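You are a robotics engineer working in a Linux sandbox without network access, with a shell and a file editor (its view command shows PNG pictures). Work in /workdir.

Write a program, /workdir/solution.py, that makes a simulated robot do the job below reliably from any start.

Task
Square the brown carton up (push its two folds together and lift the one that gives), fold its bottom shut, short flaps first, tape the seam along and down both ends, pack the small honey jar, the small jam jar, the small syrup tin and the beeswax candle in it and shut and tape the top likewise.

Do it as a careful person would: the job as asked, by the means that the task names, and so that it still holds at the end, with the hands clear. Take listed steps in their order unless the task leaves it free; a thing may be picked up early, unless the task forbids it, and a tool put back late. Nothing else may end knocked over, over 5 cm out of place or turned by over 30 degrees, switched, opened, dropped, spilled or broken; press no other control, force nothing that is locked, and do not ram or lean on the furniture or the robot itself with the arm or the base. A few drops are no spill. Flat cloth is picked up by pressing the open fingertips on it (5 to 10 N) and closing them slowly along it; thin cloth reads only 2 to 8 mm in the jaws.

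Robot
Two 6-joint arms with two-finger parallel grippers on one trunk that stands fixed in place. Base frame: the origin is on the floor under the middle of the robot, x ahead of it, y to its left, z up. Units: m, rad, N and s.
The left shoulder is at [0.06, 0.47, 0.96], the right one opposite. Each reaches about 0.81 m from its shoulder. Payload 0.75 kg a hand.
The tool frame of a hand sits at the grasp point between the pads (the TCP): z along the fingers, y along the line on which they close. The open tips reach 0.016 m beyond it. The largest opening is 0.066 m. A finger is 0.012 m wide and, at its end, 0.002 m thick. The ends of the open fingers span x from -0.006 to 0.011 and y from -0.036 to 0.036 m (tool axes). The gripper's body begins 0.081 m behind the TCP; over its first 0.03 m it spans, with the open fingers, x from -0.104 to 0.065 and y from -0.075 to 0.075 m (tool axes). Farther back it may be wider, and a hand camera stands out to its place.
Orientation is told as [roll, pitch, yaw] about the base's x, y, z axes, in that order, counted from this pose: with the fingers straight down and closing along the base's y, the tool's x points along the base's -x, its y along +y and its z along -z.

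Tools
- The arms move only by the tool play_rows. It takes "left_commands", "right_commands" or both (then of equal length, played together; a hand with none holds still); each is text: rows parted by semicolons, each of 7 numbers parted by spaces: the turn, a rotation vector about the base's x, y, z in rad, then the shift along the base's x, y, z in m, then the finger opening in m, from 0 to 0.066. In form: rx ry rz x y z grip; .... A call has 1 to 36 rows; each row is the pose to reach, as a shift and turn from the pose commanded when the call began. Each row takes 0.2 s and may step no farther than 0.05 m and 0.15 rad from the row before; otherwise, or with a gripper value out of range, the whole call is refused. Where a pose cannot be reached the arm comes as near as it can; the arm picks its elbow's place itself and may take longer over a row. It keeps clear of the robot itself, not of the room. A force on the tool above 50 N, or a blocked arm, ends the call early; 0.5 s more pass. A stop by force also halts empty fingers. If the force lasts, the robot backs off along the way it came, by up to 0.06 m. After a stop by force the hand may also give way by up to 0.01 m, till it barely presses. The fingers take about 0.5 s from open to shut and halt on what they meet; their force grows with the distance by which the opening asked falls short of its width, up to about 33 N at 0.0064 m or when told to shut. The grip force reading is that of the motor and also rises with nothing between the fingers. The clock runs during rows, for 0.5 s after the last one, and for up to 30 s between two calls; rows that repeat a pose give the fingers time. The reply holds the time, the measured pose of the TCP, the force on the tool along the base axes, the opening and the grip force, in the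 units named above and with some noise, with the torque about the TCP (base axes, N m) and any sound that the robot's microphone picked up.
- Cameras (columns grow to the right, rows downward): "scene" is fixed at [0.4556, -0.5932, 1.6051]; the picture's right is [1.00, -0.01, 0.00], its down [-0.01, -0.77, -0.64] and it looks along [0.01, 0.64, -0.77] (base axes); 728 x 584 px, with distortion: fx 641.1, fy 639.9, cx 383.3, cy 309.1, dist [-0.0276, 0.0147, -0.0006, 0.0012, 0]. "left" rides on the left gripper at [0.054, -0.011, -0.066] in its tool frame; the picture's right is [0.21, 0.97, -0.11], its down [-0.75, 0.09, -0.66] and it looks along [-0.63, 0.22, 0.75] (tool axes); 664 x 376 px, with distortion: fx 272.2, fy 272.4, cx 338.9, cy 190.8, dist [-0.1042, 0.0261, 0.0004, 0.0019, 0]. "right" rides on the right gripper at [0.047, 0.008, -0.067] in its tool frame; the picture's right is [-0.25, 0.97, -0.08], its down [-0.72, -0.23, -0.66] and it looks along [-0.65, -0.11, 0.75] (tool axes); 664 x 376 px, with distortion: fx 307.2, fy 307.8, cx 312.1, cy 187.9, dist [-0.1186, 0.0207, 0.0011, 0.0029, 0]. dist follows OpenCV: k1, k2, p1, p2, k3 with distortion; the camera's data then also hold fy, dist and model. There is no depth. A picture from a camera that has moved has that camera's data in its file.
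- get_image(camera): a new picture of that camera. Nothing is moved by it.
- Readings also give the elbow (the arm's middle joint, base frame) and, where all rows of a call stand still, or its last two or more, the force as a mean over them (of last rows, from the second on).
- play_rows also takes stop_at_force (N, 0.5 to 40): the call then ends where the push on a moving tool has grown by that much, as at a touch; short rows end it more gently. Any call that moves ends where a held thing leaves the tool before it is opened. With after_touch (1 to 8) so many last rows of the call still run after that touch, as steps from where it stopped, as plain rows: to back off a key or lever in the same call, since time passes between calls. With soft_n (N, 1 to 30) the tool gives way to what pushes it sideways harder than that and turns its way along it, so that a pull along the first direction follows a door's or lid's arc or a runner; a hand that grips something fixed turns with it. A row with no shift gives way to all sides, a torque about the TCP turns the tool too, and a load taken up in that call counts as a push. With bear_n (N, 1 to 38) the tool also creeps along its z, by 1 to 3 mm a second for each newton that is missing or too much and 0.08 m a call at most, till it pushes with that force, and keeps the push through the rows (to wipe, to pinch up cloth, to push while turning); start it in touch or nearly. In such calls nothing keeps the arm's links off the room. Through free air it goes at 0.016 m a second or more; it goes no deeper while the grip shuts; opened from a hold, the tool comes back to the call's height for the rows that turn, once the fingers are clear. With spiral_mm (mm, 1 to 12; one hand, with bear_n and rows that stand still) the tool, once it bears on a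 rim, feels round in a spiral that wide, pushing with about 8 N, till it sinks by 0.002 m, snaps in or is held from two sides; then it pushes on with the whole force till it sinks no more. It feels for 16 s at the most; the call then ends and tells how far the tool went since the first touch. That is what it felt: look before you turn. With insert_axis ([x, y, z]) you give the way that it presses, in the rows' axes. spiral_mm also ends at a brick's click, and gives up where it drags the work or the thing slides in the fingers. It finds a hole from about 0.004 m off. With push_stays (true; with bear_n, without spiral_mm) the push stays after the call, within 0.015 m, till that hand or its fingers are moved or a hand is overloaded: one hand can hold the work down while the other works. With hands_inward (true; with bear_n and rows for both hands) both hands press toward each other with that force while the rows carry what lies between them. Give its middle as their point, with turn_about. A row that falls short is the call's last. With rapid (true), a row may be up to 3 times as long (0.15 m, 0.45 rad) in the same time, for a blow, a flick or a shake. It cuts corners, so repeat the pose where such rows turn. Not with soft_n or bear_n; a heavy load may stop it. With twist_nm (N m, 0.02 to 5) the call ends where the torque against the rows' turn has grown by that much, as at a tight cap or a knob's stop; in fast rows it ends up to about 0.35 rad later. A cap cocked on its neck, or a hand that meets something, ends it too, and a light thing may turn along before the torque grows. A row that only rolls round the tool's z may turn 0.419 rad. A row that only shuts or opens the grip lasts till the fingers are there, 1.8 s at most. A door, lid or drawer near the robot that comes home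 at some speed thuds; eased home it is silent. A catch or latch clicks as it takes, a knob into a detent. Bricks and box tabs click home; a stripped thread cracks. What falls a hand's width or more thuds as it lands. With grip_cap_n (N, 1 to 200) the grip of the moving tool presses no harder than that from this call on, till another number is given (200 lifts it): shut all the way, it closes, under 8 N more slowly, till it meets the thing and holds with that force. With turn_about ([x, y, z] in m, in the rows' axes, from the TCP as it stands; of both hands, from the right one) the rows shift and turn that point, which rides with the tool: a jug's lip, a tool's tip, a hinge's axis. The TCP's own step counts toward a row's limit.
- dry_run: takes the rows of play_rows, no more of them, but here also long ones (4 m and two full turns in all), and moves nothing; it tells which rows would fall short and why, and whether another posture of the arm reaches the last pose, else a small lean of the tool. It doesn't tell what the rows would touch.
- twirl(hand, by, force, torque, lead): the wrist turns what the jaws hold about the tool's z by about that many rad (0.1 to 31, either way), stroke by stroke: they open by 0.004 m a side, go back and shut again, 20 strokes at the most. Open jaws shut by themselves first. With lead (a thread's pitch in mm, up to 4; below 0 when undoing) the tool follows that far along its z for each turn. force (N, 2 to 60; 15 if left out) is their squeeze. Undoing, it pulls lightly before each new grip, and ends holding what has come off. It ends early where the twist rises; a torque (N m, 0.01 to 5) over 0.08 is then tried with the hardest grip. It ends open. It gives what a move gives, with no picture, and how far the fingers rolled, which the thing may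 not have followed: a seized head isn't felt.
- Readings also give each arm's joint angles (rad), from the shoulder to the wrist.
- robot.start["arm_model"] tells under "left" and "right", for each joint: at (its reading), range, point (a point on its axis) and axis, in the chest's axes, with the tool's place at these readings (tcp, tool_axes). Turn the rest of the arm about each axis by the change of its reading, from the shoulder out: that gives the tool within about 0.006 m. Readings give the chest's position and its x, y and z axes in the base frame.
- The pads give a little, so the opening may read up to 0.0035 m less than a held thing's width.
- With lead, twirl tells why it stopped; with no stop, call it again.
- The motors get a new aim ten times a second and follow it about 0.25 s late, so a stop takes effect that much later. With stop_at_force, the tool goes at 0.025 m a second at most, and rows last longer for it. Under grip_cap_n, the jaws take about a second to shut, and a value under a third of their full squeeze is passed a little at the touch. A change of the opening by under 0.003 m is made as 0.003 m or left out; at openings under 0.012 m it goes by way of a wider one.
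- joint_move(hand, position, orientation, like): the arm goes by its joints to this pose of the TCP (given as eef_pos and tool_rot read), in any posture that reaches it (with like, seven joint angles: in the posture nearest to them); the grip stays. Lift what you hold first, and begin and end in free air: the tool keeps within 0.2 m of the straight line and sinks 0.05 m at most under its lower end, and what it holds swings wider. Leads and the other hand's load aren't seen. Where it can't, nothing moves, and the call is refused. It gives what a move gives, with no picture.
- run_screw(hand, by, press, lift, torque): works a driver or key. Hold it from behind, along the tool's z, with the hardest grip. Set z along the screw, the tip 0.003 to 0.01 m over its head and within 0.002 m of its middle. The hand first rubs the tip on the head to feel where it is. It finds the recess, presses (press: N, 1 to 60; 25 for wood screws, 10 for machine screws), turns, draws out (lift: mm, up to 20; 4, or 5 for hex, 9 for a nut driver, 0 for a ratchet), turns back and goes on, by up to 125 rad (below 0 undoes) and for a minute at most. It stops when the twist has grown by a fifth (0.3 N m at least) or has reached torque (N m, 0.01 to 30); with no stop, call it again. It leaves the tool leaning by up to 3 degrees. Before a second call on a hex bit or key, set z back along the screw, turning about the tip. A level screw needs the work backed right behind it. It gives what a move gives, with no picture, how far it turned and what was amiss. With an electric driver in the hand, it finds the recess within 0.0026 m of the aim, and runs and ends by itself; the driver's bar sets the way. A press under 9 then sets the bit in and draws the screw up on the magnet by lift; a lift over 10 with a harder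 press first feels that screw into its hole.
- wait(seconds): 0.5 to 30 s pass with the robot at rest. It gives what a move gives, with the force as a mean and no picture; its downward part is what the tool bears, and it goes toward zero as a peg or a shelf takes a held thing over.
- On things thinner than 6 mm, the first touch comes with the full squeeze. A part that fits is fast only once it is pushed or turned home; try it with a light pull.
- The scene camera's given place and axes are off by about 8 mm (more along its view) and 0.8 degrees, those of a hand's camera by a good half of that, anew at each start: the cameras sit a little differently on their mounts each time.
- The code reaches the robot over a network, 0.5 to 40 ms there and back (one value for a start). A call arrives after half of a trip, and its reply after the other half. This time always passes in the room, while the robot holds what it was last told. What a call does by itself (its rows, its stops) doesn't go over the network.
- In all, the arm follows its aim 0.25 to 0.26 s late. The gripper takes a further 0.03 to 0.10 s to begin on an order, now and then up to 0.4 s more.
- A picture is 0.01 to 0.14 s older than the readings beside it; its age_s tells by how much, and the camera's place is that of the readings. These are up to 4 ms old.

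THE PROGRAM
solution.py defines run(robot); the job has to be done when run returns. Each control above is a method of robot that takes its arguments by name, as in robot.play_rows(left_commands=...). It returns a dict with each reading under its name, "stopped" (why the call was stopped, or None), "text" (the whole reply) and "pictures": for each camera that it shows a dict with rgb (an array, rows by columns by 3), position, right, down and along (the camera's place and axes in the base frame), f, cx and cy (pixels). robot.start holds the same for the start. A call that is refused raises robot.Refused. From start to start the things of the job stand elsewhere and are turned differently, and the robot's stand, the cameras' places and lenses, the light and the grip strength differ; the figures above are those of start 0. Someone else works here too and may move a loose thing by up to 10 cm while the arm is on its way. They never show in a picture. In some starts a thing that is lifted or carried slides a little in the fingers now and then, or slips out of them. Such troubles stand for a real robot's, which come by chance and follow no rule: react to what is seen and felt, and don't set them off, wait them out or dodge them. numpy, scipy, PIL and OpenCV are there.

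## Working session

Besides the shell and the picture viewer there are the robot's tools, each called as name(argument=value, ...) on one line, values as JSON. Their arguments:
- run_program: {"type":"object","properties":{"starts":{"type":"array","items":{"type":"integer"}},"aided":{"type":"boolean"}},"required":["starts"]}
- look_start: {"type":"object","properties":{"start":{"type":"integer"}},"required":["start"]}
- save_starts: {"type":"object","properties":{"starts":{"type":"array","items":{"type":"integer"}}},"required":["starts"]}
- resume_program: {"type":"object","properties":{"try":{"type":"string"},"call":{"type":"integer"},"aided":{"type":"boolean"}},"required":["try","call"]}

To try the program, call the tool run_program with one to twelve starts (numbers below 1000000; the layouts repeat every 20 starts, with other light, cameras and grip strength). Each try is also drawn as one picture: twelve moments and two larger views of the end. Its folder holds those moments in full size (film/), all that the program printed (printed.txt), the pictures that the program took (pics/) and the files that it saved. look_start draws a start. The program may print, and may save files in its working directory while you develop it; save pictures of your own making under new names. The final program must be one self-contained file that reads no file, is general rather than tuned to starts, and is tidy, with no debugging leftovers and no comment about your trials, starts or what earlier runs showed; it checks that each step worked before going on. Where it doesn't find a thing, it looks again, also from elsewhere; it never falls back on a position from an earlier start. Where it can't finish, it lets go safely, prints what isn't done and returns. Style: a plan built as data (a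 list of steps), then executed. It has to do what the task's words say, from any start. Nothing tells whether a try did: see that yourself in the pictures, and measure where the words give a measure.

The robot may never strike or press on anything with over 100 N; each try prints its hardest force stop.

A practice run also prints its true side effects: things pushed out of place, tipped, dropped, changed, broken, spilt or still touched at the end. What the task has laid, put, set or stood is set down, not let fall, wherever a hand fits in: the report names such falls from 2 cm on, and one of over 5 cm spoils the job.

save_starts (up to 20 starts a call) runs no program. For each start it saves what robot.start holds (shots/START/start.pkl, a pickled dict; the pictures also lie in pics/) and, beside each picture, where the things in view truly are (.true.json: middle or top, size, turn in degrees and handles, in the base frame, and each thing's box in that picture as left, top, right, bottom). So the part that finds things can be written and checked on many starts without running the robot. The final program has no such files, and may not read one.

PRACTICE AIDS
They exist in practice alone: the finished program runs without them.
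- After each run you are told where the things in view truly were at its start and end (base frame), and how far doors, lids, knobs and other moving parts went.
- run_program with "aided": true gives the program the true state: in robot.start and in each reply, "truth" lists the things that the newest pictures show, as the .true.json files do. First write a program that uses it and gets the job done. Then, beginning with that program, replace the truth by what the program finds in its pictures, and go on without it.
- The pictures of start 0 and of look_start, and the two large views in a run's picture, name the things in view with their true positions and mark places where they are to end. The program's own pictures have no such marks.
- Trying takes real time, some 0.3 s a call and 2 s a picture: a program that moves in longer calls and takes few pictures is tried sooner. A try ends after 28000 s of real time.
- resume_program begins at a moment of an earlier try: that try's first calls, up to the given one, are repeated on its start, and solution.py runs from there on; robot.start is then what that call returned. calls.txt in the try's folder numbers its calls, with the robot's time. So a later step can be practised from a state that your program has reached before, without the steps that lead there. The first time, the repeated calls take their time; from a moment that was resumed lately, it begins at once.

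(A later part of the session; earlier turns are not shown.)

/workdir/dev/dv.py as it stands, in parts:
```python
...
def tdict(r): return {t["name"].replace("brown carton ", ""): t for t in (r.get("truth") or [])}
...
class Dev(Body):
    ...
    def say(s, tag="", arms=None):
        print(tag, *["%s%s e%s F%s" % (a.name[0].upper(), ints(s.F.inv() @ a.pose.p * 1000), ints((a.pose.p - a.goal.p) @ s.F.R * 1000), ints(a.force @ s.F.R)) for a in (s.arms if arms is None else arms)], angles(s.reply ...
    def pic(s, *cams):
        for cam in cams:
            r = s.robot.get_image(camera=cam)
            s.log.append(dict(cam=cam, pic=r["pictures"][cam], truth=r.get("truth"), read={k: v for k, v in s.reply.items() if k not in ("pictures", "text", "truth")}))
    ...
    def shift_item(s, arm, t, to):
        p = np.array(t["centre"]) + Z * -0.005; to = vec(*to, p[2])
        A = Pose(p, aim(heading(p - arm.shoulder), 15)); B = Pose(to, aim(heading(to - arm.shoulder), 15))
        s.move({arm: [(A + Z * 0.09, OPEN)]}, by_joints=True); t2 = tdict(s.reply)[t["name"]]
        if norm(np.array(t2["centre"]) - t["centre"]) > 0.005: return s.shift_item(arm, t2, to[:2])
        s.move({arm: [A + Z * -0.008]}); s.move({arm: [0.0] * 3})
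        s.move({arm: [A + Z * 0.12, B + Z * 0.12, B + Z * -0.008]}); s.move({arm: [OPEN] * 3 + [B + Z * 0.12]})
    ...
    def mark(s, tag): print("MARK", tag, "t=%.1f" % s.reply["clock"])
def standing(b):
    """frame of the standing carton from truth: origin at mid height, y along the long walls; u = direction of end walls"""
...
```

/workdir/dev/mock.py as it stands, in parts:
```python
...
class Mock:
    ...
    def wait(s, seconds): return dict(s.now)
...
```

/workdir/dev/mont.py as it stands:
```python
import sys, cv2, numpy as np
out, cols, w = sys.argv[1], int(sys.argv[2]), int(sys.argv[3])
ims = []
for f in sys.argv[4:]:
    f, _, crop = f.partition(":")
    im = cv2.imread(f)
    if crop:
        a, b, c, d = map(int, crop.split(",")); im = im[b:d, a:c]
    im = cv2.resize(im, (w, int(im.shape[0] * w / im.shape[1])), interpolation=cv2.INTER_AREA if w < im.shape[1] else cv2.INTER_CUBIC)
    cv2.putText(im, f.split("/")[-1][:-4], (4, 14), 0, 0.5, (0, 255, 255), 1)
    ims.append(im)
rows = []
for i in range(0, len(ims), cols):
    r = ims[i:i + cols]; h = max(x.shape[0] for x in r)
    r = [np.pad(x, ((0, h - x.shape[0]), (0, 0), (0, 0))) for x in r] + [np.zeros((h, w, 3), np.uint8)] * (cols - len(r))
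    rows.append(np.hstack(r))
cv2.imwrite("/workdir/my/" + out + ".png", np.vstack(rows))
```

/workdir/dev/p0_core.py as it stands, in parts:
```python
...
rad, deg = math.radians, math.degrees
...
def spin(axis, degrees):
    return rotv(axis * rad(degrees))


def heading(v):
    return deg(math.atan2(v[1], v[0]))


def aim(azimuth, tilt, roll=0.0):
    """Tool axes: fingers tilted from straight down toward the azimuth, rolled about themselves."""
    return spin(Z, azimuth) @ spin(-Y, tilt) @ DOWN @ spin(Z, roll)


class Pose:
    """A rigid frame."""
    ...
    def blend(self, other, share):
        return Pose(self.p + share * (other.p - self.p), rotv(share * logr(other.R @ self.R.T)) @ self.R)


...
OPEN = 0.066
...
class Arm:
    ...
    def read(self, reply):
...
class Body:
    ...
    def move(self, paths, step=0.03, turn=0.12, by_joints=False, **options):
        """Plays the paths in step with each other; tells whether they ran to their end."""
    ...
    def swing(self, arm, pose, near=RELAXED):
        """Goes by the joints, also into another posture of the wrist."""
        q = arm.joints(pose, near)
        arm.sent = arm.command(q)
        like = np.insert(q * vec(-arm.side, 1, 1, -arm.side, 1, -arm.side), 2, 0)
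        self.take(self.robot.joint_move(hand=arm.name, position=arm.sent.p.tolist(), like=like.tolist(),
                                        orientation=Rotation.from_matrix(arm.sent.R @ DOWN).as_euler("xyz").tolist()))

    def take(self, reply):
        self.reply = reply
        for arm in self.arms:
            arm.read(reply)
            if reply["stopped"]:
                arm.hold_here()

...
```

View /workdir/my/leaf.png

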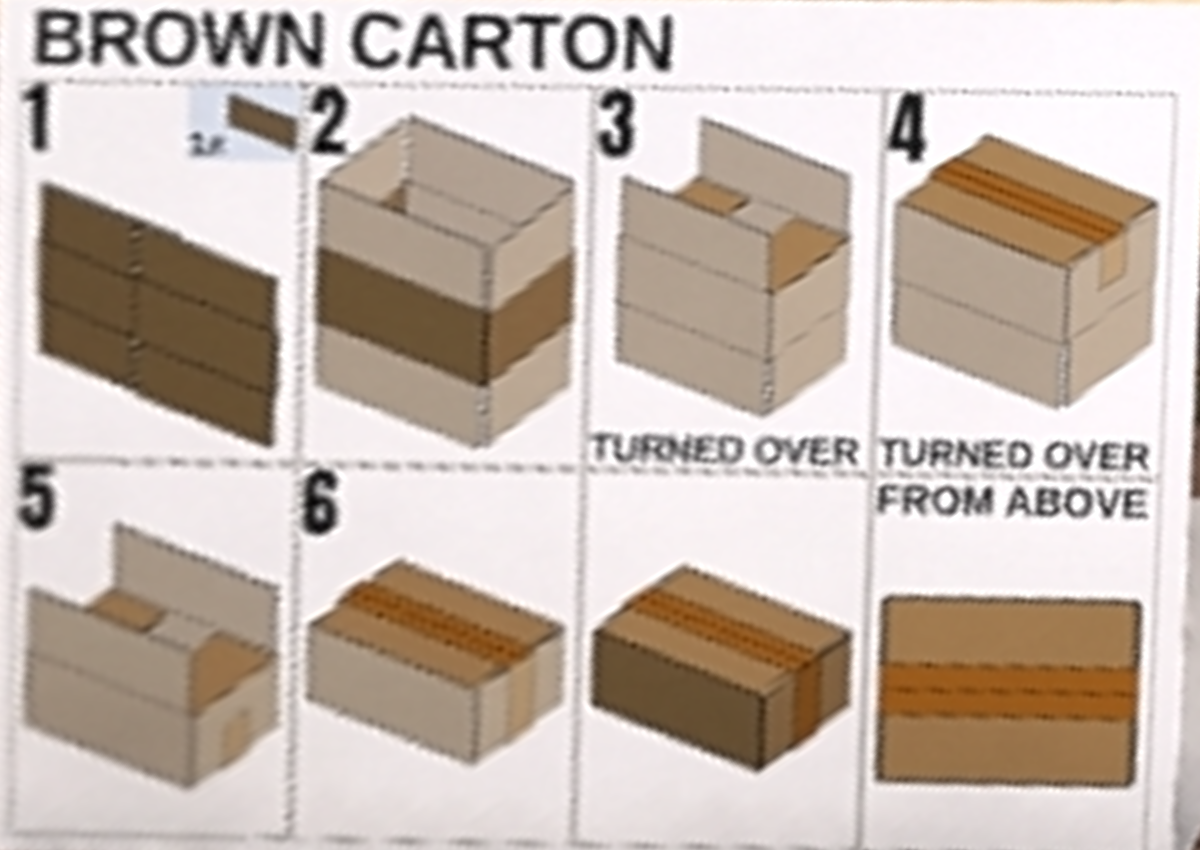

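View /workdir/my/gun.png

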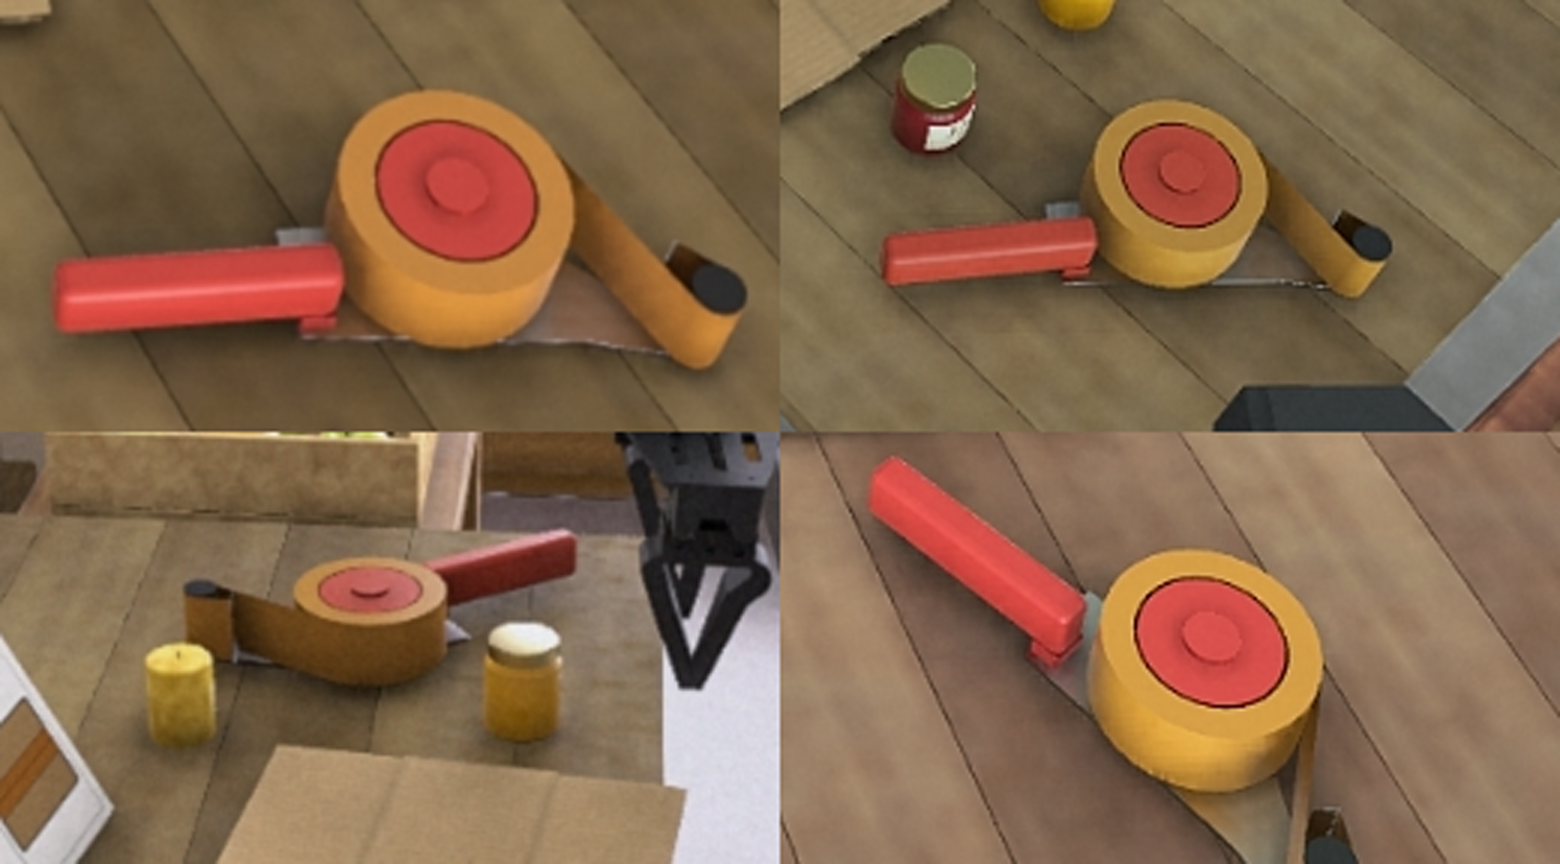

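View /workdir/runs/028_start7/film.png

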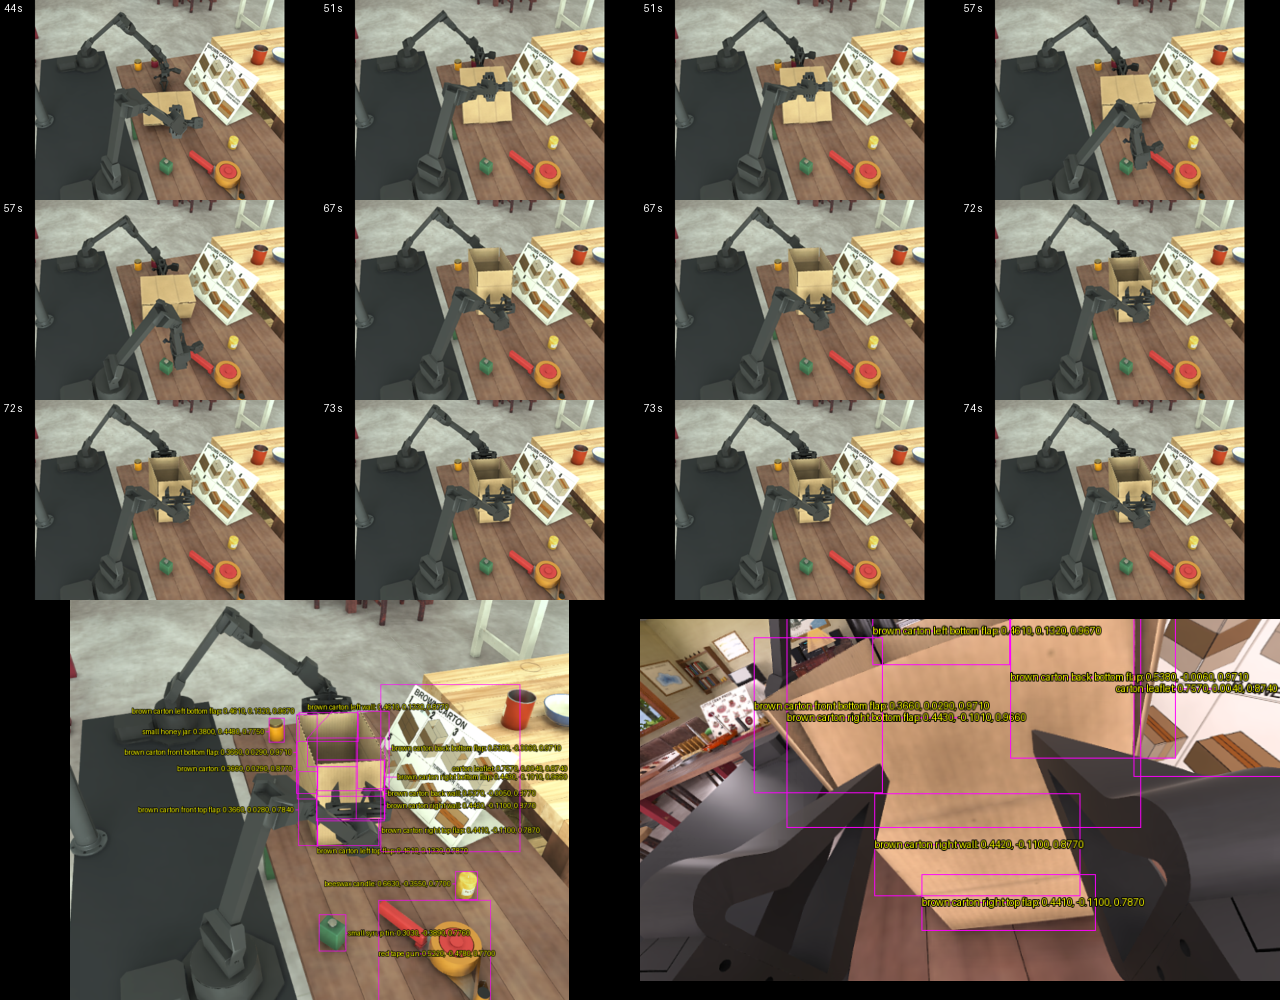

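```bash
cd /workdir/dev; cat > e12.py <<'EOF'
def lower(p, A, w=OPEN):
    return Pose(p, A) @ Pose((0, np.sign(A[2, 1]) * w / 2, 0))
def run(robot):
    b = Dev(robot); L, R = b.arms; F = b.F; T = tdict(robot.start)
    b.swing(L, Pose((0.35, 0.3, 1.0), aim(-20, 10))); b.swing(R, Pose((0.35, -0.3, 1.0), aim(20, 10)))
    b.shift_item(L, T["small jam jar"], (0.5, 0.45)); b.shift_item(L, T["small honey jar"], (0.38, 0.45))
    b.shift_item(R, T["beeswax candle"], (0.66, -0.36))
    P = lambda x, y, z, A: F @ Pose((x, y, z), A)
    LO = lambda x, y, z, A: F @ lower((x, y, z), A)
    AL = aim(-90, 42, -90); AR = aim(90, 58, 90); HL = aim(-90, 90, -90); HR = aim(90, 90, 90)
    b.move({L: [(P(0, 0.15, 0.10, AL), 0.0)], R: [(LO(0, -0.31, 0.10, AR), OPEN)]}, by_joints=True); b.mark("parked")
    b.move({L: [P(0, 0.13, 0.02, AL), P(0, 0.13, 0.002, AL)], R: [LO(0, -0.298, 0.02, AR), LO(0, -0.298, 0.004, AR)]}); b.say("dn")
    b.move({R: [LO(0, -0.265, 0.005, AR)]}, step=0.007); b.say("push")
    arc = lambda a, r, t=58: LO(0, -0.110 - r * math.cos(rad(a)), 0.002 + r * math.sin(rad(a)), aim(90, t, 90))
    for leg in ([(10, .155), (20, .156), (30, .157), (45, .157)], [(60, .157), (75, .157), (94, .157)]):
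        b.move({R: [arc(*a) for a in leg]}, step=0.015); b.say("a%d" % leg[-1][0], [R])
    b.mark("sq")
    b.move({L: [P(0, 0.155, 0.04, AL), (P(0, 0.27, 0.108, HL), OPEN)]})
    b.move({R: [arc(105, .157), arc(113, .158), arc(124, .160), arc(133, .161)]}, step=0.012); b.say("over", [R])
    b.move({R: [arc(126, .172), arc(113, .182), arc(100, .193), arc(95, .215)]}, step=0.012); b.say("back", [R])
    b.move({R: [(P(0, -0.24, 0.22, HR), 0.0), P(0, -0.26, 0.11, HR)], L: [P(0, 0.14, 0.095, HL)]}); b.say("off", []); b.mark("off")
    b.move({R: [P(0, -0.24, 0.095, HR), P(0, -0.17, 0.095, HR), P(0, -0.115, 0.102, HR)]}, step=0.015); b.say("right")
    b.move({R: [OPEN] * 2}); b.say("open", [])
    def hands(z, turn=0, gap=0.226, shear=0):
        C = P(0, 0.012, z, spin(Y, turn))
        return {L: C @ Pose((0, gap / 2, 0.01 + shear), HL), R: C @ Pose((0, -gap / 2, 0.017 - shear), HR)}
    def go(*states, **k):
        H = [hands(*s) for s in states]; b.move({a: [h[a] for h in H] for a in b.arms}, **k)
    go((0.085,)); b.say("clamp")
    go((0.19,), *[(0.19, t) for t in range(10, 91, 10)]); b.say("turned", [])
    go((0.135, 90)); b.say("down"); b.mark("down")
    go((0.135, 90, 0.29)); b.say("free", []); b.mark("free")
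EOF
./mk p0_core.py dv.py e12.py; python3 mock.py 7
```

```text
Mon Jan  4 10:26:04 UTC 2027
mock ok, 65 s, min wrist 0.19
```

run_program(starts=[7], aided=true)

```text
start 7: the program ran to its end; ended at 69 s after 32 calls; force stops 0; side effects: none; picture: runs/031_start7/film.png
truly, at the start (base frame, m): brown carton middle [0.435, 0.008, 0.743], turned -102.0 degrees; small honey jar middle [0.351, 0.247, 0.775], turned -174.0 degrees; brown carton inside top [0.392, 0.017, 0.829], turned -102.0 degrees; small jam jar middle [0.483, 0.26, 0.772], turned 170.0 degrees; small syrup tin middle [0.303, -0.389, 0.776], turned 125.0 degrees; beeswax candle middle [0.565, -0.293, 0.77], turned 32.0 degrees; brown carton left bottom flap middle [0.354, 0.061, 0.75], turned to 0.0 degrees (shut 90.0, open 0.0); brown carton front bottom flap middle [0.343, 0.027, 0.743], turned to 0.0 degrees (shut 90.0, open 0.0); brown carton left wall middle [0.442, 0.042, 0.75], turned to 2.0 degrees (shut 90.0, open 0.0); brown carton back bottom flap middle [0.308, -0.139, 0.752], turned to 0.0 degrees (shut 90.0, open 0.0); brown carton right bottom flap middle [0.305, -0.174, 0.746], turned to -0.0 degrees (shut 90.0, open 0.0); brown carton back wall middle [0.4, -0.158, 0.752], turned to 178.0 degrees (shut 90.0, open 0.0); brown carton left top flap middle [0.53, 0.024, 0.75], turned to 0.0 degrees (shut 90.0, open 0.0); brown carton right wall middle [0.393, -0.193, 0.746], turned to 2.0 degrees (shut 90.0, open 0.0); brown carton front top flap middle [0.527, -0.011, 0.743], turned to 0.0 degrees (shut 90.0, open 0.0); brown carton back top flap middle [0.492, -0.178, 0.752], turned to 0.0 degrees (shut 90.0, open 0.0)
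truly, at the end (base frame, m): brown carton middle [0.369, 0.034, 0.877], turned -94.0 degrees; small honey jar middle [0.379, 0.451, 0.775], turned -140.0 degrees; brown carton inside top [0.456, 0.028, 0.922], turned -94.0 degrees; small jam jar middle [0.5, 0.451, 0.772], turned -167.0 degrees; small syrup tin middle [0.303, -0.389, 0.776], turned 125.0 degrees; beeswax candle middle [0.663, -0.357, 0.77], turned 23.0 degrees; brown carton right wall middle [0.445, -0.106, 0.877], turned to 81.9 degrees (shut 90.0, open 0.0); brown carton left wall middle [0.463, 0.137, 0.877], turned to 81.9 degrees (shut 90.0, open 0.0); brown carton left top flap middle [0.463, 0.137, 0.787], turned to -0.0 degrees (shut 90.0, open 0.0); brown carton right top flap middle [0.444, -0.105, 0.787], turned to 0.0 degrees (shut 90.0, open 0.0); brown carton right bottom flap middle [0.444, -0.106, 0.967], turned to -0.0 degrees (shut 90.0, open 0.0); brown carton left bottom flap middle [0.463, 0.137, 0.967], turned to 0.0 degrees (shut 90.0, open 0.0); brown carton back wall middle [0.539, -0.002, 0.877], turned to 98.1 degrees (shut 90.0, open 0.0); brown carton front top flap middle [0.369, 0.034, 0.784], turned to 0.3 degrees (shut 90.0, open 0.0); brown carton back top flap middle [0.539, -0.002, 0.784], turned to 0.1 degrees (shut 90.0, open 0.0); brown carton back bottom flap middle [0.539, -0.002, 0.971], turned to 0.1 degrees (shut 90.0, open 0.0)
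truly, parts that move: brown carton left bottom flap turns from 90 (shut) to 0 (open) degrees: 0 at the start, 0 to 0 on the way, 0 at the end; brown carton front bottom flap turns from 90 (shut) to 0 (open) degrees: 0 at the start, 0 to 0 on the way, 0 at the end; brown carton left wall turns from 90 (shut) to 0 (open) degrees: 2 at the start, 2 to 135 on the way, 81.9 at the end; brown carton back bottom flap turns from 90 (shut) to 0 (open) degrees: 0 at the start, 0 to 0.1 on the way, 0.1 at the end; brown carton right bottom flap turns from 90 (shut) to 0 (open) degrees: -0 at the start, -0 to -0 on the way, -0 at the end; brown carton back wall turns from 90 (shut) to 0 (open) degrees: 178 at the start, 45 to 178 on the way, 98.1 at the end; brown carton left top flap turns from 90 (shut) to 0 (open) degrees: 0 at the start, 0 to 0 on the way, -0 at the end; brown carton right wall turns from 90 (shut) to 0 (open) degrees: 2 at the start, 2 to 135 on the way, 81.9 at the end
MARK parked t=38.8
dn L(0,129,2) e(0,-1,0) F(-10,3,4) R(0,-281,32) e(0,-1,0) F(-4,-1,5) lw=2 C(0,0,1) y-102 t0
push L(4,136,1) e(4,6,-1) F(-9,9,8) R(3,-255,30) e(3,-7,-3) F(-4,-15,6) lw=2 C(4,16,1) y-102 t0
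a45 R(7,-208,143) e(7,-4,2) F(-1,-10,-1) lw=42 C(5,19,1) y-102 t0
a94 R(7,-80,199) e(7,1,13) F(-4,-7,11) lw=92 C(5,17,2) y-102 t1
MARK sq t=46.4
over R(1,19,150) e(1,2,3) F(-5,-8,4) lw=135 C(-1,-2,1) y-101 t0
back R(0,-75,242) e(0,-1,-2) F(6,9,-1) lw=68 C(-2,46,1) y-102 t0
off lw=64 C(-3,43,1) y-102 t0
MARK off t=57.5
right L(4,146,95) e(4,6,0) F(-7,6,8) R(5,-118,103) e(5,-3,1) F(-4,-11,8) lw=71 C(2,43,1) y-102 t0
open lw=69 C(1,36,15) y-102 t7
clamp L(7,138,97) e(7,13,2) F(-10,14,8) R(7,-107,100) e(7,-6,-2) F(-5,-18,5) lw=85 C(5,14,13) y-102 t6
turned lw=83 C(-63,15,196) y-95 t91
down L(14,136,134) e(4,11,-1) F(-12,9,4) R(26,-108,132) e(9,-7,-3) F(-3,-14,4) lw=82 C(-64,14,142) y-94 t91
MARK down t=68.3
free lw=82 C(-70,12,135) y-94 t90
MARK free t=69.2
```

```bash
cd /workdir/dev; cat > e13.py <<'EOF'
def run(robot):
    b = Dev(robot); L, R = b.arms
    C, u = standing(b); b.F = C
    def tip(arm, a, rho=0.055, off=0.005):
        s = arm.side
        return C @ Pose((0, s * (0.12 - rho * math.sin(rad(a)) + off * math.cos(rad(a))), 0.0465 + rho * math.cos(rad(a)) + off * math.sin(rad(a))), aim(-90 * s, np.interp(a, [0, 90, 120], [80, 35, 25]), 180))
    def go(A, **k): b.move({arm: [tip(arm, a) for a in A] for arm in b.arms}, **k)
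    b.move({a: [a.goal @ Pose((0, 0, -0.01)), tip(a, -20)] for a in b.arms}); b.say("ready", []); b.mark("ready")
    lo = -15
    for top in (15, 45, 90, 120):
        go(range(lo, top + 1, 15), step=0.008); b.say("a%d" % top); lo = top + 15
    b.pic("scene")
    go((90, 60)); b.say(" rel", [])
    b.move({a: [a.goal + Z * 0.1] for a in b.arms}); b.say("up", []); b.mark("short")
    b.pic("scene")
EOF
./mk p0_core.py dv.py e13.py; ./cn 031 69.2
```

```text
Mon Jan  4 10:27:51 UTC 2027
32 69.2 s play_rows
mock ok, 10 s, min wrist 0.74
```

resume_program(try="031_start7", call=32, aided=true)

```text
start 7: the program ran to its end; ended at 79 s after 9 calls; force stops 0; side effects: none; picture: runs/032_start7/film.png
truly, at the start (base frame, m): brown carton middle [0.435, 0.008, 0.743], turned -102.0 degrees; small honey jar middle [0.351, 0.247, 0.775], turned -174.0 degrees; brown carton inside top [0.392, 0.017, 0.829], turned -102.0 degrees; small jam jar middle [0.483, 0.26, 0.772], turned 170.0 degrees; small syrup tin middle [0.303, -0.389, 0.776], turned 125.0 degrees; beeswax candle middle [0.565, -0.293, 0.77], turned 32.0 degrees; brown carton left bottom flap middle [0.354, 0.061, 0.75], turned to 0.0 degrees (shut 90.0, open 0.0); brown carton front bottom flap middle [0.343, 0.027, 0.743], turned to 0.0 degrees (shut 90.0, open 0.0); brown carton left wall middle [0.442, 0.042, 0.75], turned to 2.0 degrees (shut 90.0, open 0.0); brown carton back bottom flap middle [0.308, -0.139, 0.752], turned to 0.0 degrees (shut 90.0, open 0.0); brown carton right bottom flap middle [0.305, -0.174, 0.746], turned to -0.0 degrees (shut 90.0, open 0.0); brown carton back wall middle [0.4, -0.158, 0.752], turned to 178.0 degrees (shut 90.0, open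 0.0); brown carton left top flap middle [0.53, 0.024, 0.75], turned to 0.0 degrees (shut 90.0, open 0.0); brown carton right wall middle [0.393, -0.193, 0.746], turned to 2.0 degrees (shut 90.0, open 0.0); brown carton front top flap middle [0.527, -0.011, 0.743], turned to 0.0 degrees (shut 90.0, open 0.0); brown carton back top flap middle [0.492, -0.178, 0.752], turned to 0.0 degrees (shut 90.0, open 0.0)
truly, at the end (base frame, m): brown carton middle [0.367, 0.03, 0.877], turned -95.0 degrees; small honey jar middle [0.379, 0.451, 0.775], turned -140.0 degrees; brown carton inside top [0.453, 0.022, 0.922], turned -95.0 degrees; small jam jar middle [0.5, 0.451, 0.772], turned -167.0 degrees; small syrup tin middle [0.303, -0.389, 0.776], turned 125.0 degrees; beeswax candle middle [0.663, -0.357, 0.77], turned 23.0 degrees; brown carton left bottom flap middle [0.459, 0.103, 0.947], turned to 58.7 degrees (shut 90.0, open 0.0); brown carton right bottom flap middle [0.446, -0.068, 0.949], turned to 55.1 degrees (shut 90.0, open 0.0); brown carton front bottom flap middle [0.367, 0.03, 0.971], turned to -0.0 degrees (shut 90.0, open 0.0); brown carton back bottom flap middle [0.539, 0.007, 0.971], turned to 0.1 degrees (shut 90.0, open 0.0); brown carton left wall middle [0.464, 0.14, 0.877], turned to 87.4 degrees (shut 90.0, open 0.0); brown carton right wall middle [0.442, -0.103, 0.877], turned to 87.4 degrees (shut 90.0, open 0.0); brown carton back wall middle [0.539, 0.007, 0.877], turned to 92.6 degrees (shut 90.0, open 0.0); brown carton left top flap middle [0.464, 0.14, 0.787], turned to -0.0 degrees (shut 90.0, open 0.0); brown carton right top flap middle [0.442, -0.103, 0.787], turned to 0.0 degrees (shut 90.0, open 0.0); brown carton front top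 flap middle [0.367, 0.03, 0.784], turned to 0.6 degrees (shut 90.0, open 0.0)
truly, parts that move: brown carton left bottom flap turns from 90 (shut) to 0 (open) degrees: 0 at the start, 0 to 115 on the way, 58.7 at the end; brown carton front bottom flap turns from 90 (shut) to 0 (open) degrees: 0 at the start, 0 to 0 on the way, -0 at the end; brown carton left wall turns from 90 (shut) to 0 (open) degrees: 2 at the start, 2 to 135 on the way, 87.4 at the end; brown carton back bottom flap turns from 90 (shut) to 0 (open) degrees: 0 at the start, 0 to 0.1 on the way, 0.1 at the end; brown carton right bottom flap turns from 90 (shut) to 0 (open) degrees: -0 at the start, -0 to 109 on the way, 55.1 at the end; brown carton back wall turns from 90 (shut) to 0 (open) degrees: 178 at the start, 45 to 178 on the way, 92.6 at the end; brown carton left top flap turns from 90 (shut) to 0 (open) degrees: 0 at the start, 0 to 0 on the way, -0 at the end; brown carton right wall turns from 90 (shut) to 0 (open) degrees: 2 at the start, 2 to 135 on the way, 87.4 at the end
resumed 031_start7 0.0003
ready lw=82 C(-86,12,0) y-94 t90
MARK ready t=70.7
a15 L(3,115,96) e(3,4,-5) F(-1,5,-6) R(5,-114,99) e(5,-3,-2) F(0,-5,-5) lb=10 lw=90 rb=10 C(-83,-1,0) y-94 t90
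a45 L(5,90,90) e(5,5,1) F(1,5,-1) R(6,-88,90) e(6,-4,1) F(-6,-11,1) lb=35 lw=90 rb=40 C(-83,-5,0) y-93 t90
a90 L(4,67,58) e(4,2,6) F(-9,8,4) R(5,-67,57) e(5,-2,5) F(-6,-8,2) lb=84 lw=91 rb=80 C(-85,-9,0) y-92 t90
a120 L(0,67,28) e(0,-3,5) F(-10,5,2) R(1,-67,29) e(1,3,6) F(-8,-7,3) lb=115 lw=88 rb=109 C(-90,4,0) y-94 t90
 rel lb=67 lw=88 rb=58 C(-88,8,0) y-95 t90
up lb=59 lw=87 rb=55 C(-88,8,0) y-95 t90
MARK short t=79.4
```

```bash
cd /workdir/dev
cat > e14.py <<'EOF'
def run(robot):
    b = Dev(robot); L, R = b.arms
    C, u = standing(b); b.F = C
    def tip(arm, a, rho=0.055, off=0.003):
        s = arm.side
        return C @ Pose((0, s * (0.12 - rho * math.sin(rad(a)) + off * math.cos(rad(a))), 0.0465 + rho * math.cos(rad(a)) + off * math.sin(rad(a))), aim(-90 * s, np.interp(a, [0, 90, 120, 150], [80, 35, 22, 15]), 180))
    def go(A, **k): b.move({arm: [tip(arm, a) for a in A] for arm in b.arms}, **k)
    b.move({a: [a.goal @ Pose((0, 0, -0.01)), tip(a, -20)] for a in b.arms})
    go(range(-5, 146, 15), step=0.008); b.say("a145"); b.take(robot.wait(seconds=5)); b.say("w", [])
    go((120, 90, 55)); b.say(" rel", [])
    go((90, 120, 145)); b.say("a145", []); go((120, 90, 55)); b.say(" rel", [])
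    b.move({a: [a.goal + Z * 0.1] for a in b.arms}); b.say("up", []); b.mark("short")
    C, u = standing(b); b.F = C
    def side(arm, a, rho=0.065, off=0.008):
        s = arm.side
        return C @ Pose((-s * (0.087 - rho * math.sin(rad(a)) + off * math.cos(rad(a))), s * 0.01, 0.0505 + rho * math.cos(rad(a)) + off * math.sin(rad(a))), aim(-90 * s, 40, 180))
    b.move({a: [(side(a, -20) + Z * 0.06, 0.0), side(a, -20)] for a in b.arms}); b.say("ready"); b.pic("scene", "left")
    for A in ((-5, 10), (20, 30), (45,), (60,), (75, 93)):
        ok = b.move({arm: [side(arm, a) for a in A] for arm in b.arms}, step=0.006); b.say("s%d" % A[-1])
        if not ok: break
    b.pic("scene", "left")
    b.move({a: [a.goal + Z * 0.1] for a in b.arms}); b.say("up", []); b.mark("long")
EOF
./mk p0_core.py dv.py e14.py; ./cn 031 69.2
```

```text
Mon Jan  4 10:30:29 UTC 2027
32 69.2 s play_rows
lw=82 C(-86,12,0) y-94 t90
w lw=82 C(-86,12,0) y-94 t90
 rel lw=82 C(-86,12,0) y-94 t90
a145 lw=82 C(-86,12,0) y-94 t90
 rel lw=82 C(-86,12,0) y-94 t90
up lw=82 C(-86,12,0) y-94 t90
MARK short t=12.8

[(366, 'b.move({a: [(side(a, -20) + Z * 0.06, 0.0), side(a, -20)] for a in b.arms}); b.say("ready"); b.pic("scene", "l')] Trouble('the right arm does not reach [ 0.57  -0.003  1.046] (joints [0.58 0.93 0.24 0.6  1.43 2.37])')
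```

```bash
cd /workdir/dev; sed -i 's/aim(-90 \* s, 40, 180))/aim(-90, 45, 180) if s > 0 else aim(80, 52, 180))/' e14.py; ./mk p0_core.py dv.py e14.py; ./cn 031 69.2
```

```text
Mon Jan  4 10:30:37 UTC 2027
32 69.2 s play_rows
mock ok, 25 s, min wrist 0.52
```

resume_program(try="031_start7", call=32, aided=true)

```text
start 7: the program ran to its end; ended at 100 s after 18 calls; force stops 0; side effects: none; picture: runs/033_start7/film.png
truly, at the start (base frame, m): brown carton middle [0.435, 0.008, 0.743], turned -102.0 degrees; small honey jar middle [0.351, 0.247, 0.775], turned -174.0 degrees; brown carton inside top [0.392, 0.017, 0.829], turned -102.0 degrees; small jam jar middle [0.483, 0.26, 0.772], turned 170.0 degrees; small syrup tin middle [0.303, -0.389, 0.776], turned 125.0 degrees; beeswax candle middle [0.565, -0.293, 0.77], turned 32.0 degrees; brown carton left bottom flap middle [0.354, 0.061, 0.75], turned to 0.0 degrees (shut 90.0, open 0.0); brown carton front bottom flap middle [0.343, 0.027, 0.743], turned to 0.0 degrees (shut 90.0, open 0.0); brown carton left wall middle [0.442, 0.042, 0.75], turned to 2.0 degrees (shut 90.0, open 0.0); brown carton back bottom flap middle [0.308, -0.139, 0.752], turned to 0.0 degrees (shut 90.0, open 0.0); brown carton right bottom flap middle [0.305, -0.174, 0.746], turned to -0.0 degrees (shut 90.0, open 0.0); brown carton back wall middle [0.4, -0.158, 0.752], turned to 178.0 degrees (shut 90.0, open 0.0); brown carton left top flap middle [0.53, 0.024, 0.75], turned to 0.0 degrees (shut 90.0, open 0.0); brown carton right wall middle [0.393, -0.193, 0.746], turned to 2.0 degrees (shut 90.0, open 0.0); brown carton front top flap middle [0.527, -0.011, 0.743], turned to 0.0 degrees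 (shut 90.0, open 0.0); brown carton back top flap middle [0.492, -0.178, 0.752], turned to 0.0 degrees (shut 90.0, open 0.0)
truly, at the end (base frame, m): brown carton middle [0.405, 0.07, 0.877], turned -126.0 degrees; small honey jar middle [0.379, 0.451, 0.775], turned -140.0 degrees; brown carton inside top [0.476, 0.019, 0.922], turned -126.0 degrees; small jam jar middle [0.5, 0.451, 0.772], turned -167.0 degrees; small syrup tin middle [0.303, -0.389, 0.776], turned 125.0 degrees; beeswax candle middle [0.663, -0.357, 0.77], turned 23.0 degrees; brown carton front bottom flap middle [0.429, 0.053, 0.96], turned to 42.2 degrees (shut 90.0, open 0.0); brown carton back bottom flap middle [0.52, -0.021, 0.961], turned to 39.6 degrees (shut 90.0, open 0.0); brown carton right bottom flap middle [0.429, -0.048, 0.925], turned to 88.7 degrees (shut 90.0, open 0.0); brown carton left bottom flap middle [0.518, 0.081, 0.925], turned to 88.7 degrees (shut 90.0, open 0.0); brown carton back wall middle [0.542, -0.037, 0.877], turned to 92.3 degrees (shut 90.0, open 0.0); brown carton right wall middle [0.402, -0.082, 0.877], turned to 87.7 degrees (shut 90.0, open 0.0); brown carton left wall middle [0.545, 0.115, 0.877], turned to 87.7 degrees (shut 90.0, open 0.0); brown carton front top flap middle [0.405, 0.07, 0.784], turned to 0.4 degrees (shut 90.0, open 0.0); brown carton back top flap middle [0.542, -0.037, 0.784], turned to 0.0 degrees (shut 90.0, open 0.0); brown carton right top flap middle [0.402, -0.082, 0.787], turned to 0.0 degrees (shut 90.0, open 0.0)
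truly, parts that move: brown carton left bottom flap turns from 90 (shut) to 0 (open) degrees: 0 at the start, 0 to 142 on the way, 88.7 at the end; brown carton front bottom flap turns from 90 (shut) to 0 (open) degrees: 0 at the start, 0 to 85.3 on the way, 42.2 at the end; brown carton left wall turns from 90 (shut) to 0 (open) degrees: 2 at the start, 2 to 91.4 on the way, 87.7 at the end; brown carton back bottom flap turns from 90 (shut) to 0 (open) degrees: 0 at the start, 0 to 80.7 on the way, 39.6 at the end; brown carton right bottom flap turns from 90 (shut) to 0 (open) degrees: -0 at the start, -0 to 139.9 on the way, 88.7 at the end; brown carton back wall turns from 90 (shut) to 0 (open) degrees: 178 at the start, 88.6 to 178 on the way, 92.3 at the end; brown carton left top flap turns from 90 (shut) to 0 (open) degrees: 0 at the start, 0 to 0 on the way, -0 at the end; brown carton right wall turns from 90 (shut) to 0 (open) degrees: 2 at the start, 2 to 91.4 on the way, 87.7 at the end
resumed 031_start7 0.0003
a145 L(-1,81,7) e(-1,-5,4) F(0,-2,4) R(-1,-81,7) e(-1,5,4) F(-8,-6,2) lb=141 lw=88 rb=138 C(-92,4,0) y-95 t90
w lb=142 lw=88 rb=140 C(-92,4,0) y-95 t90
 rel lb=84 lw=88 rb=84 C(-91,8,0) y-95 t90
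a145 lb=140 lw=88 rb=140 C(-91,4,0) y-94 t90
 rel lb=84 lw=88 rb=84 C(-91,9,0) y-95 t90
up lb=84 lw=88 rb=84 C(-91,9,0) y-95 t90
MARK short t=87.8
ready L(-118,10,108) e(-1,0,-1) F(2,-1,3) R(117,-9,117) e(0,1,8) F(15,10,5) lb=84 lw=88 rb=84 C(-88,3,0) y-95 t90
s10 L(-84,10,116) e(0,0,0) F(-11,8,-1) R(91,-16,112) e(7,-6,-4) F(16,8,2) kb=8 fb=8 lb=84 lw=91 rb=83 C(-81,27,0) y-113 t90
s30 L(-66,8,114) e(-5,-2,3) F(-14,7,1) R(74,-20,108) e(13,-10,-2) F(17,7,1) kb=22 fb=17 lb=84 lw=90 rb=83 C(-73,28,0) y-117 t90
s45 L(-54,5,107) e(-7,-5,5) F(-15,6,2) R(62,-20,106) e(15,-10,3) F(17,7,1) kb=29 fb=31 lb=86 lw=90 rb=85 C(-74,32,0) y-120 t90
s60 L(-43,3,96) e(-8,-7,6) F(-15,5,2) R(48,-17,100) e(14,-7,10) F(15,7,3) kb=39 fb=49 lb=89 lw=88 rb=89 C(-75,37,0) y-120 t90
s93 L(-25,5,61) e(-3,-5,6) F(-1,-1,8) R(25,-10,62) e(4,0,7) F(2,-1,7) kb=80 fb=85 lb=90 lw=88 rb=90 C(-67,51,0) y-126 t90
up kb=40 fb=42 lb=89 rb=89 rw=88 C(-50,45,0) y-126 t90
MARK long t=99.7
```

```bash
cd /workdir/dev
cat > e15.py <<'EOF'
def run(robot):
    b = Dev(robot); L, R = b.arms
    C, u = standing(b); b.F = C
    def tip(C, arm, a, rho=0.055, off=0.003):
        s = arm.side
        return C @ Pose((0, s * (0.12 - rho * math.sin(rad(a)) + off * math.cos(rad(a))), 0.0465 + rho * math.cos(rad(a)) + off * math.sin(rad(a))), aim(-90 * s, np.interp(a, [0, 90, 120, 150], [80, 30, 22, 15]), 180))
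    def go(C, A, **k): b.move({arm: [tip(C, arm, a) for a in A] for arm in b.arms}, **k)
    go(C, (70, 90, 120))
    D = Pose((0.43, -0.02, C.p[2]), spin(Z, 45))
    b.move({arm: [tip(C.blend(D, i / 6), arm, 120) for i in range(1, 7)] for arm in b.arms}, step=0.012); b.say("turn")
    go(D, (135, 150)); b.say("150"); go(D, (120, 90, 70))
    b.move({a: [a.goal + Z * 0.1] for a in b.arms}); b.say("up", []); b.mark("short")
    C, u = standing(b); b.F = C; print(C.p, heading(C.R[:, 1]))
    def side(arm, a, rho=0.06, off=0.003):
        s = arm.side; A = aim(-90, 30, 180) if s > 0 else aim(0, 30, 180)
        return C @ Pose((s * (0.085 - rho * math.sin(rad(a)) + off * math.cos(rad(a))) - 0.033 * (s > 0), s * 0.0, 0.0505 + rho * math.cos(rad(a)) + off * math.sin(rad(a))), A)
    b.move({a: [side(a, -20) + Z * 0.06, side(a, -20)] for a in b.arms}); b.say("ready"); b.pic("scene", "left")
    for A in ((-5, 10), (20, 30), (45,), (60,)):
        ok = b.move({arm: [side(arm, a) for a in A] for arm in b.arms}, step=0.006); b.say("s%d" % A[-1])
        if not ok: break
    b.pic("scene", "left"); b.mark("long")
EOF
./mk p0_core.py dv.py e15.py; ./cn 033 87.8; python3 mont.py a 2 640 ../runs/033_start7/pics/*_scene.png; ls ../runs/033_start7/pics/*.png
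```

```text
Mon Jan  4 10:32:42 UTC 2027
39 87.8 s play_rows
resumed 033_start7 0.0000

[(359, 'b.move({arm: [tip(C.blend(D, i / 6), arm, 120) for i in range(1, 7)] for arm in b.arms}, step=0.012); b.say("t')] Trouble('the left arm does not reach [0.391 0.044 0.899] (joints [-0.92  0.42  1.53  0.03  0.78 -3.06])')
../runs/033_start7/pics/057_scene.png
../runs/033_start7/pics/058_left.png
../runs/033_start7/pics/065_scene.png
../runs/033_start7/pics/066_left.png
```

View /workdir/my/a.png

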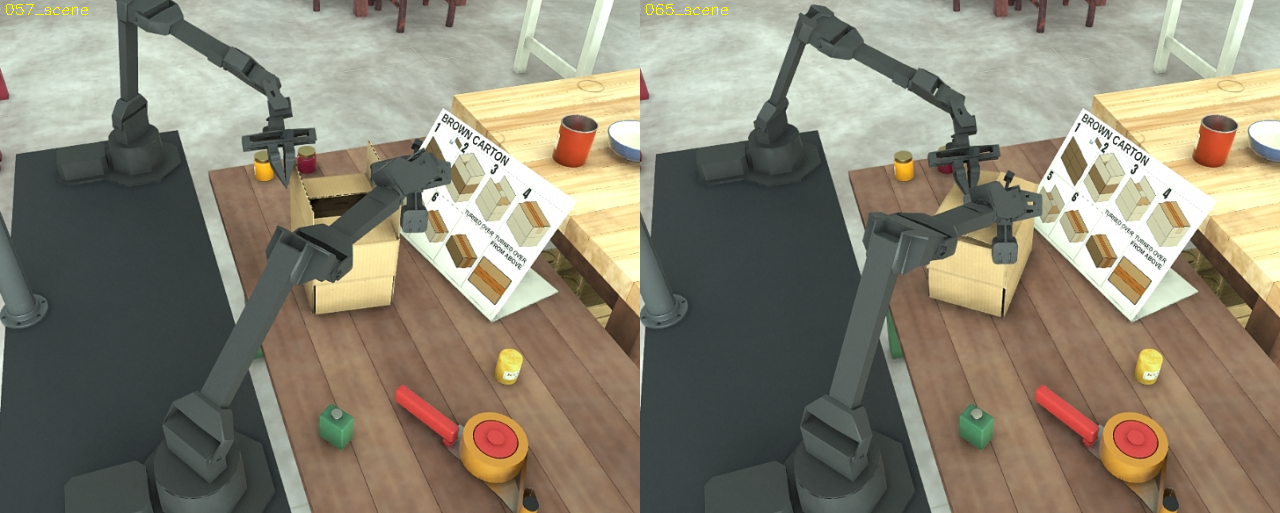

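```bash
cd /workdir/dev; cat > e15.py <<'EOF'
def run(robot):
    b = Dev(robot); L, R = b.arms
    C, u = standing(b); b.F = C
    def tip(C, arm, a, rho=0.055, off=0.003):
        s = arm.side
        return C @ Pose((0, s * (0.12 - rho * math.sin(rad(a)) + off * math.cos(rad(a))), 0.0465 + rho * math.cos(rad(a)) + off * math.sin(rad(a))), aim(-90 * s, np.interp(a, [0, 90, 120, 150], [80, 30, 26, 23]), 0))
    def go(C, A, **k): b.move({arm: [tip(C, arm, a) for a in A] for arm in b.arms}, **k)
    b.move({arm: [tip(C, arm, 60) + Z * 0.1] for arm in b.arms}, by_joints=True)
    go(C, (70, 90, 120))
    D = Pose((0.42, -0.02, C.p[2]), spin(Z, 45))
    b.move({arm: [tip(C.blend(D, i / 6), arm, 120) for i in range(1, 7)] for arm in b.arms}, step=0.012); b.say("turn")
    go(D, (135, 150)); b.say("150"); go(D, (120, 90, 80))
    b.move({a: [a.goal + Z * 0.09] for a in b.arms}); b.say("up", []); b.mark("short")
    C, u = standing(b); print(C.p, heading(C.R[:, 1]))
    if heading(C.R[:, 1]) < 100: C = D
    b.F = C
    def side(arm, a, rho=0.06, off=0.003):
        s = arm.side; A = aim(-90, 30, 0) if s > 0 else aim(0, 30, 0)
        return C @ Pose((s * (0.085 - rho * math.sin(rad(a)) + off * math.cos(rad(a))) - 0.033 * (s > 0), s * 0.0, 0.0505 + rho * math.cos(rad(a)) + off * math.sin(rad(a))), A)
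    b.move({a: [side(a, -20) + Z * 0.05, side(a, -20)] for a in b.arms}); b.say("ready"); b.pic("scene", "left")
    for A in ((-5, 10), (20, 30), (45,), (60,)):
        ok = b.move({arm: [side(arm, a) for a in A] for arm in b.arms}, step=0.006); b.say("s%d" % A[-1])
        if not ok: break
    b.pic("scene", "left"); b.mark("long")
EOF
./mk p0_core.py dv.py e15.py; ./cn 033 87.8
```

```text
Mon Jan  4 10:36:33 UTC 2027
39 87.8 s play_rows
23) F(0,0,-6) R(32,-86,0) e(5,3,-22) F(-1,1,-5) lb=84 lw=88 rb=84 C(-87,3,0) y-95 t90
150 L(-91,10,-10) e(5,-5,-11) F(0,0,-6) R(46,-99,-27) e(4,2,-27) F(-1,1,-5) lb=84 lw=88 rb=84 C(-87,3,0) y-95 t90

[(362, 'b.move({a: [a.goal + Z * 0.09] for a in b.arms}); b.say("up", []); b.mark("short")')] Trouble('the right arm does not reach [ 0.467 -0.067  1.026] (joints [ 0.58  1.03  0.24  0.66  1.85 -1.51])')
```

```bash
cd /workdir/dev; python3 - <<'EOF'
s=open('e15.py').read()
s=s.replace('spin(Z, 45))','spin(Z, 30))').replace('(0.42, -0.02, C.p[2])','(0.42, -0.03, C.p[2])')
s=s.replace('aim(-90, 30, 0) if s > 0 else aim(0, 30, 0)','aim(-90, 35, 0) if s > 0 else aim(0, 25, 0)')
s=s.replace('''    b.pic("scene", "left"); b.mark("long")''','''    C0 = C; D = Pose((0.42, -0.01, C.p[2]), spin(Z, 55)); paths = {L: [], R: []}
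    for i in range(1, 7):
        C = C0.blend(D, i / 6)
        for arm in b.arms: paths[arm].append(side(arm, 60))
    b.move(paths, step=0.01); b.F = C; b.say("turn")
    b.move({arm: [side(arm, a) for a in (75, 90, 98)] for arm in b.arms}, step=0.006); b.say("shut")
    b.pic("scene", "left"); b.mark("long")''')
open('e15.py','w').write(s)
EOF
./mk p0_core.py dv.py e15.py; ./cn 033 87.8
```

```text
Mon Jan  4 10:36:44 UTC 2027
39 87.8 s play_rows
mock ok, 27 s, min wrist 0.42
```

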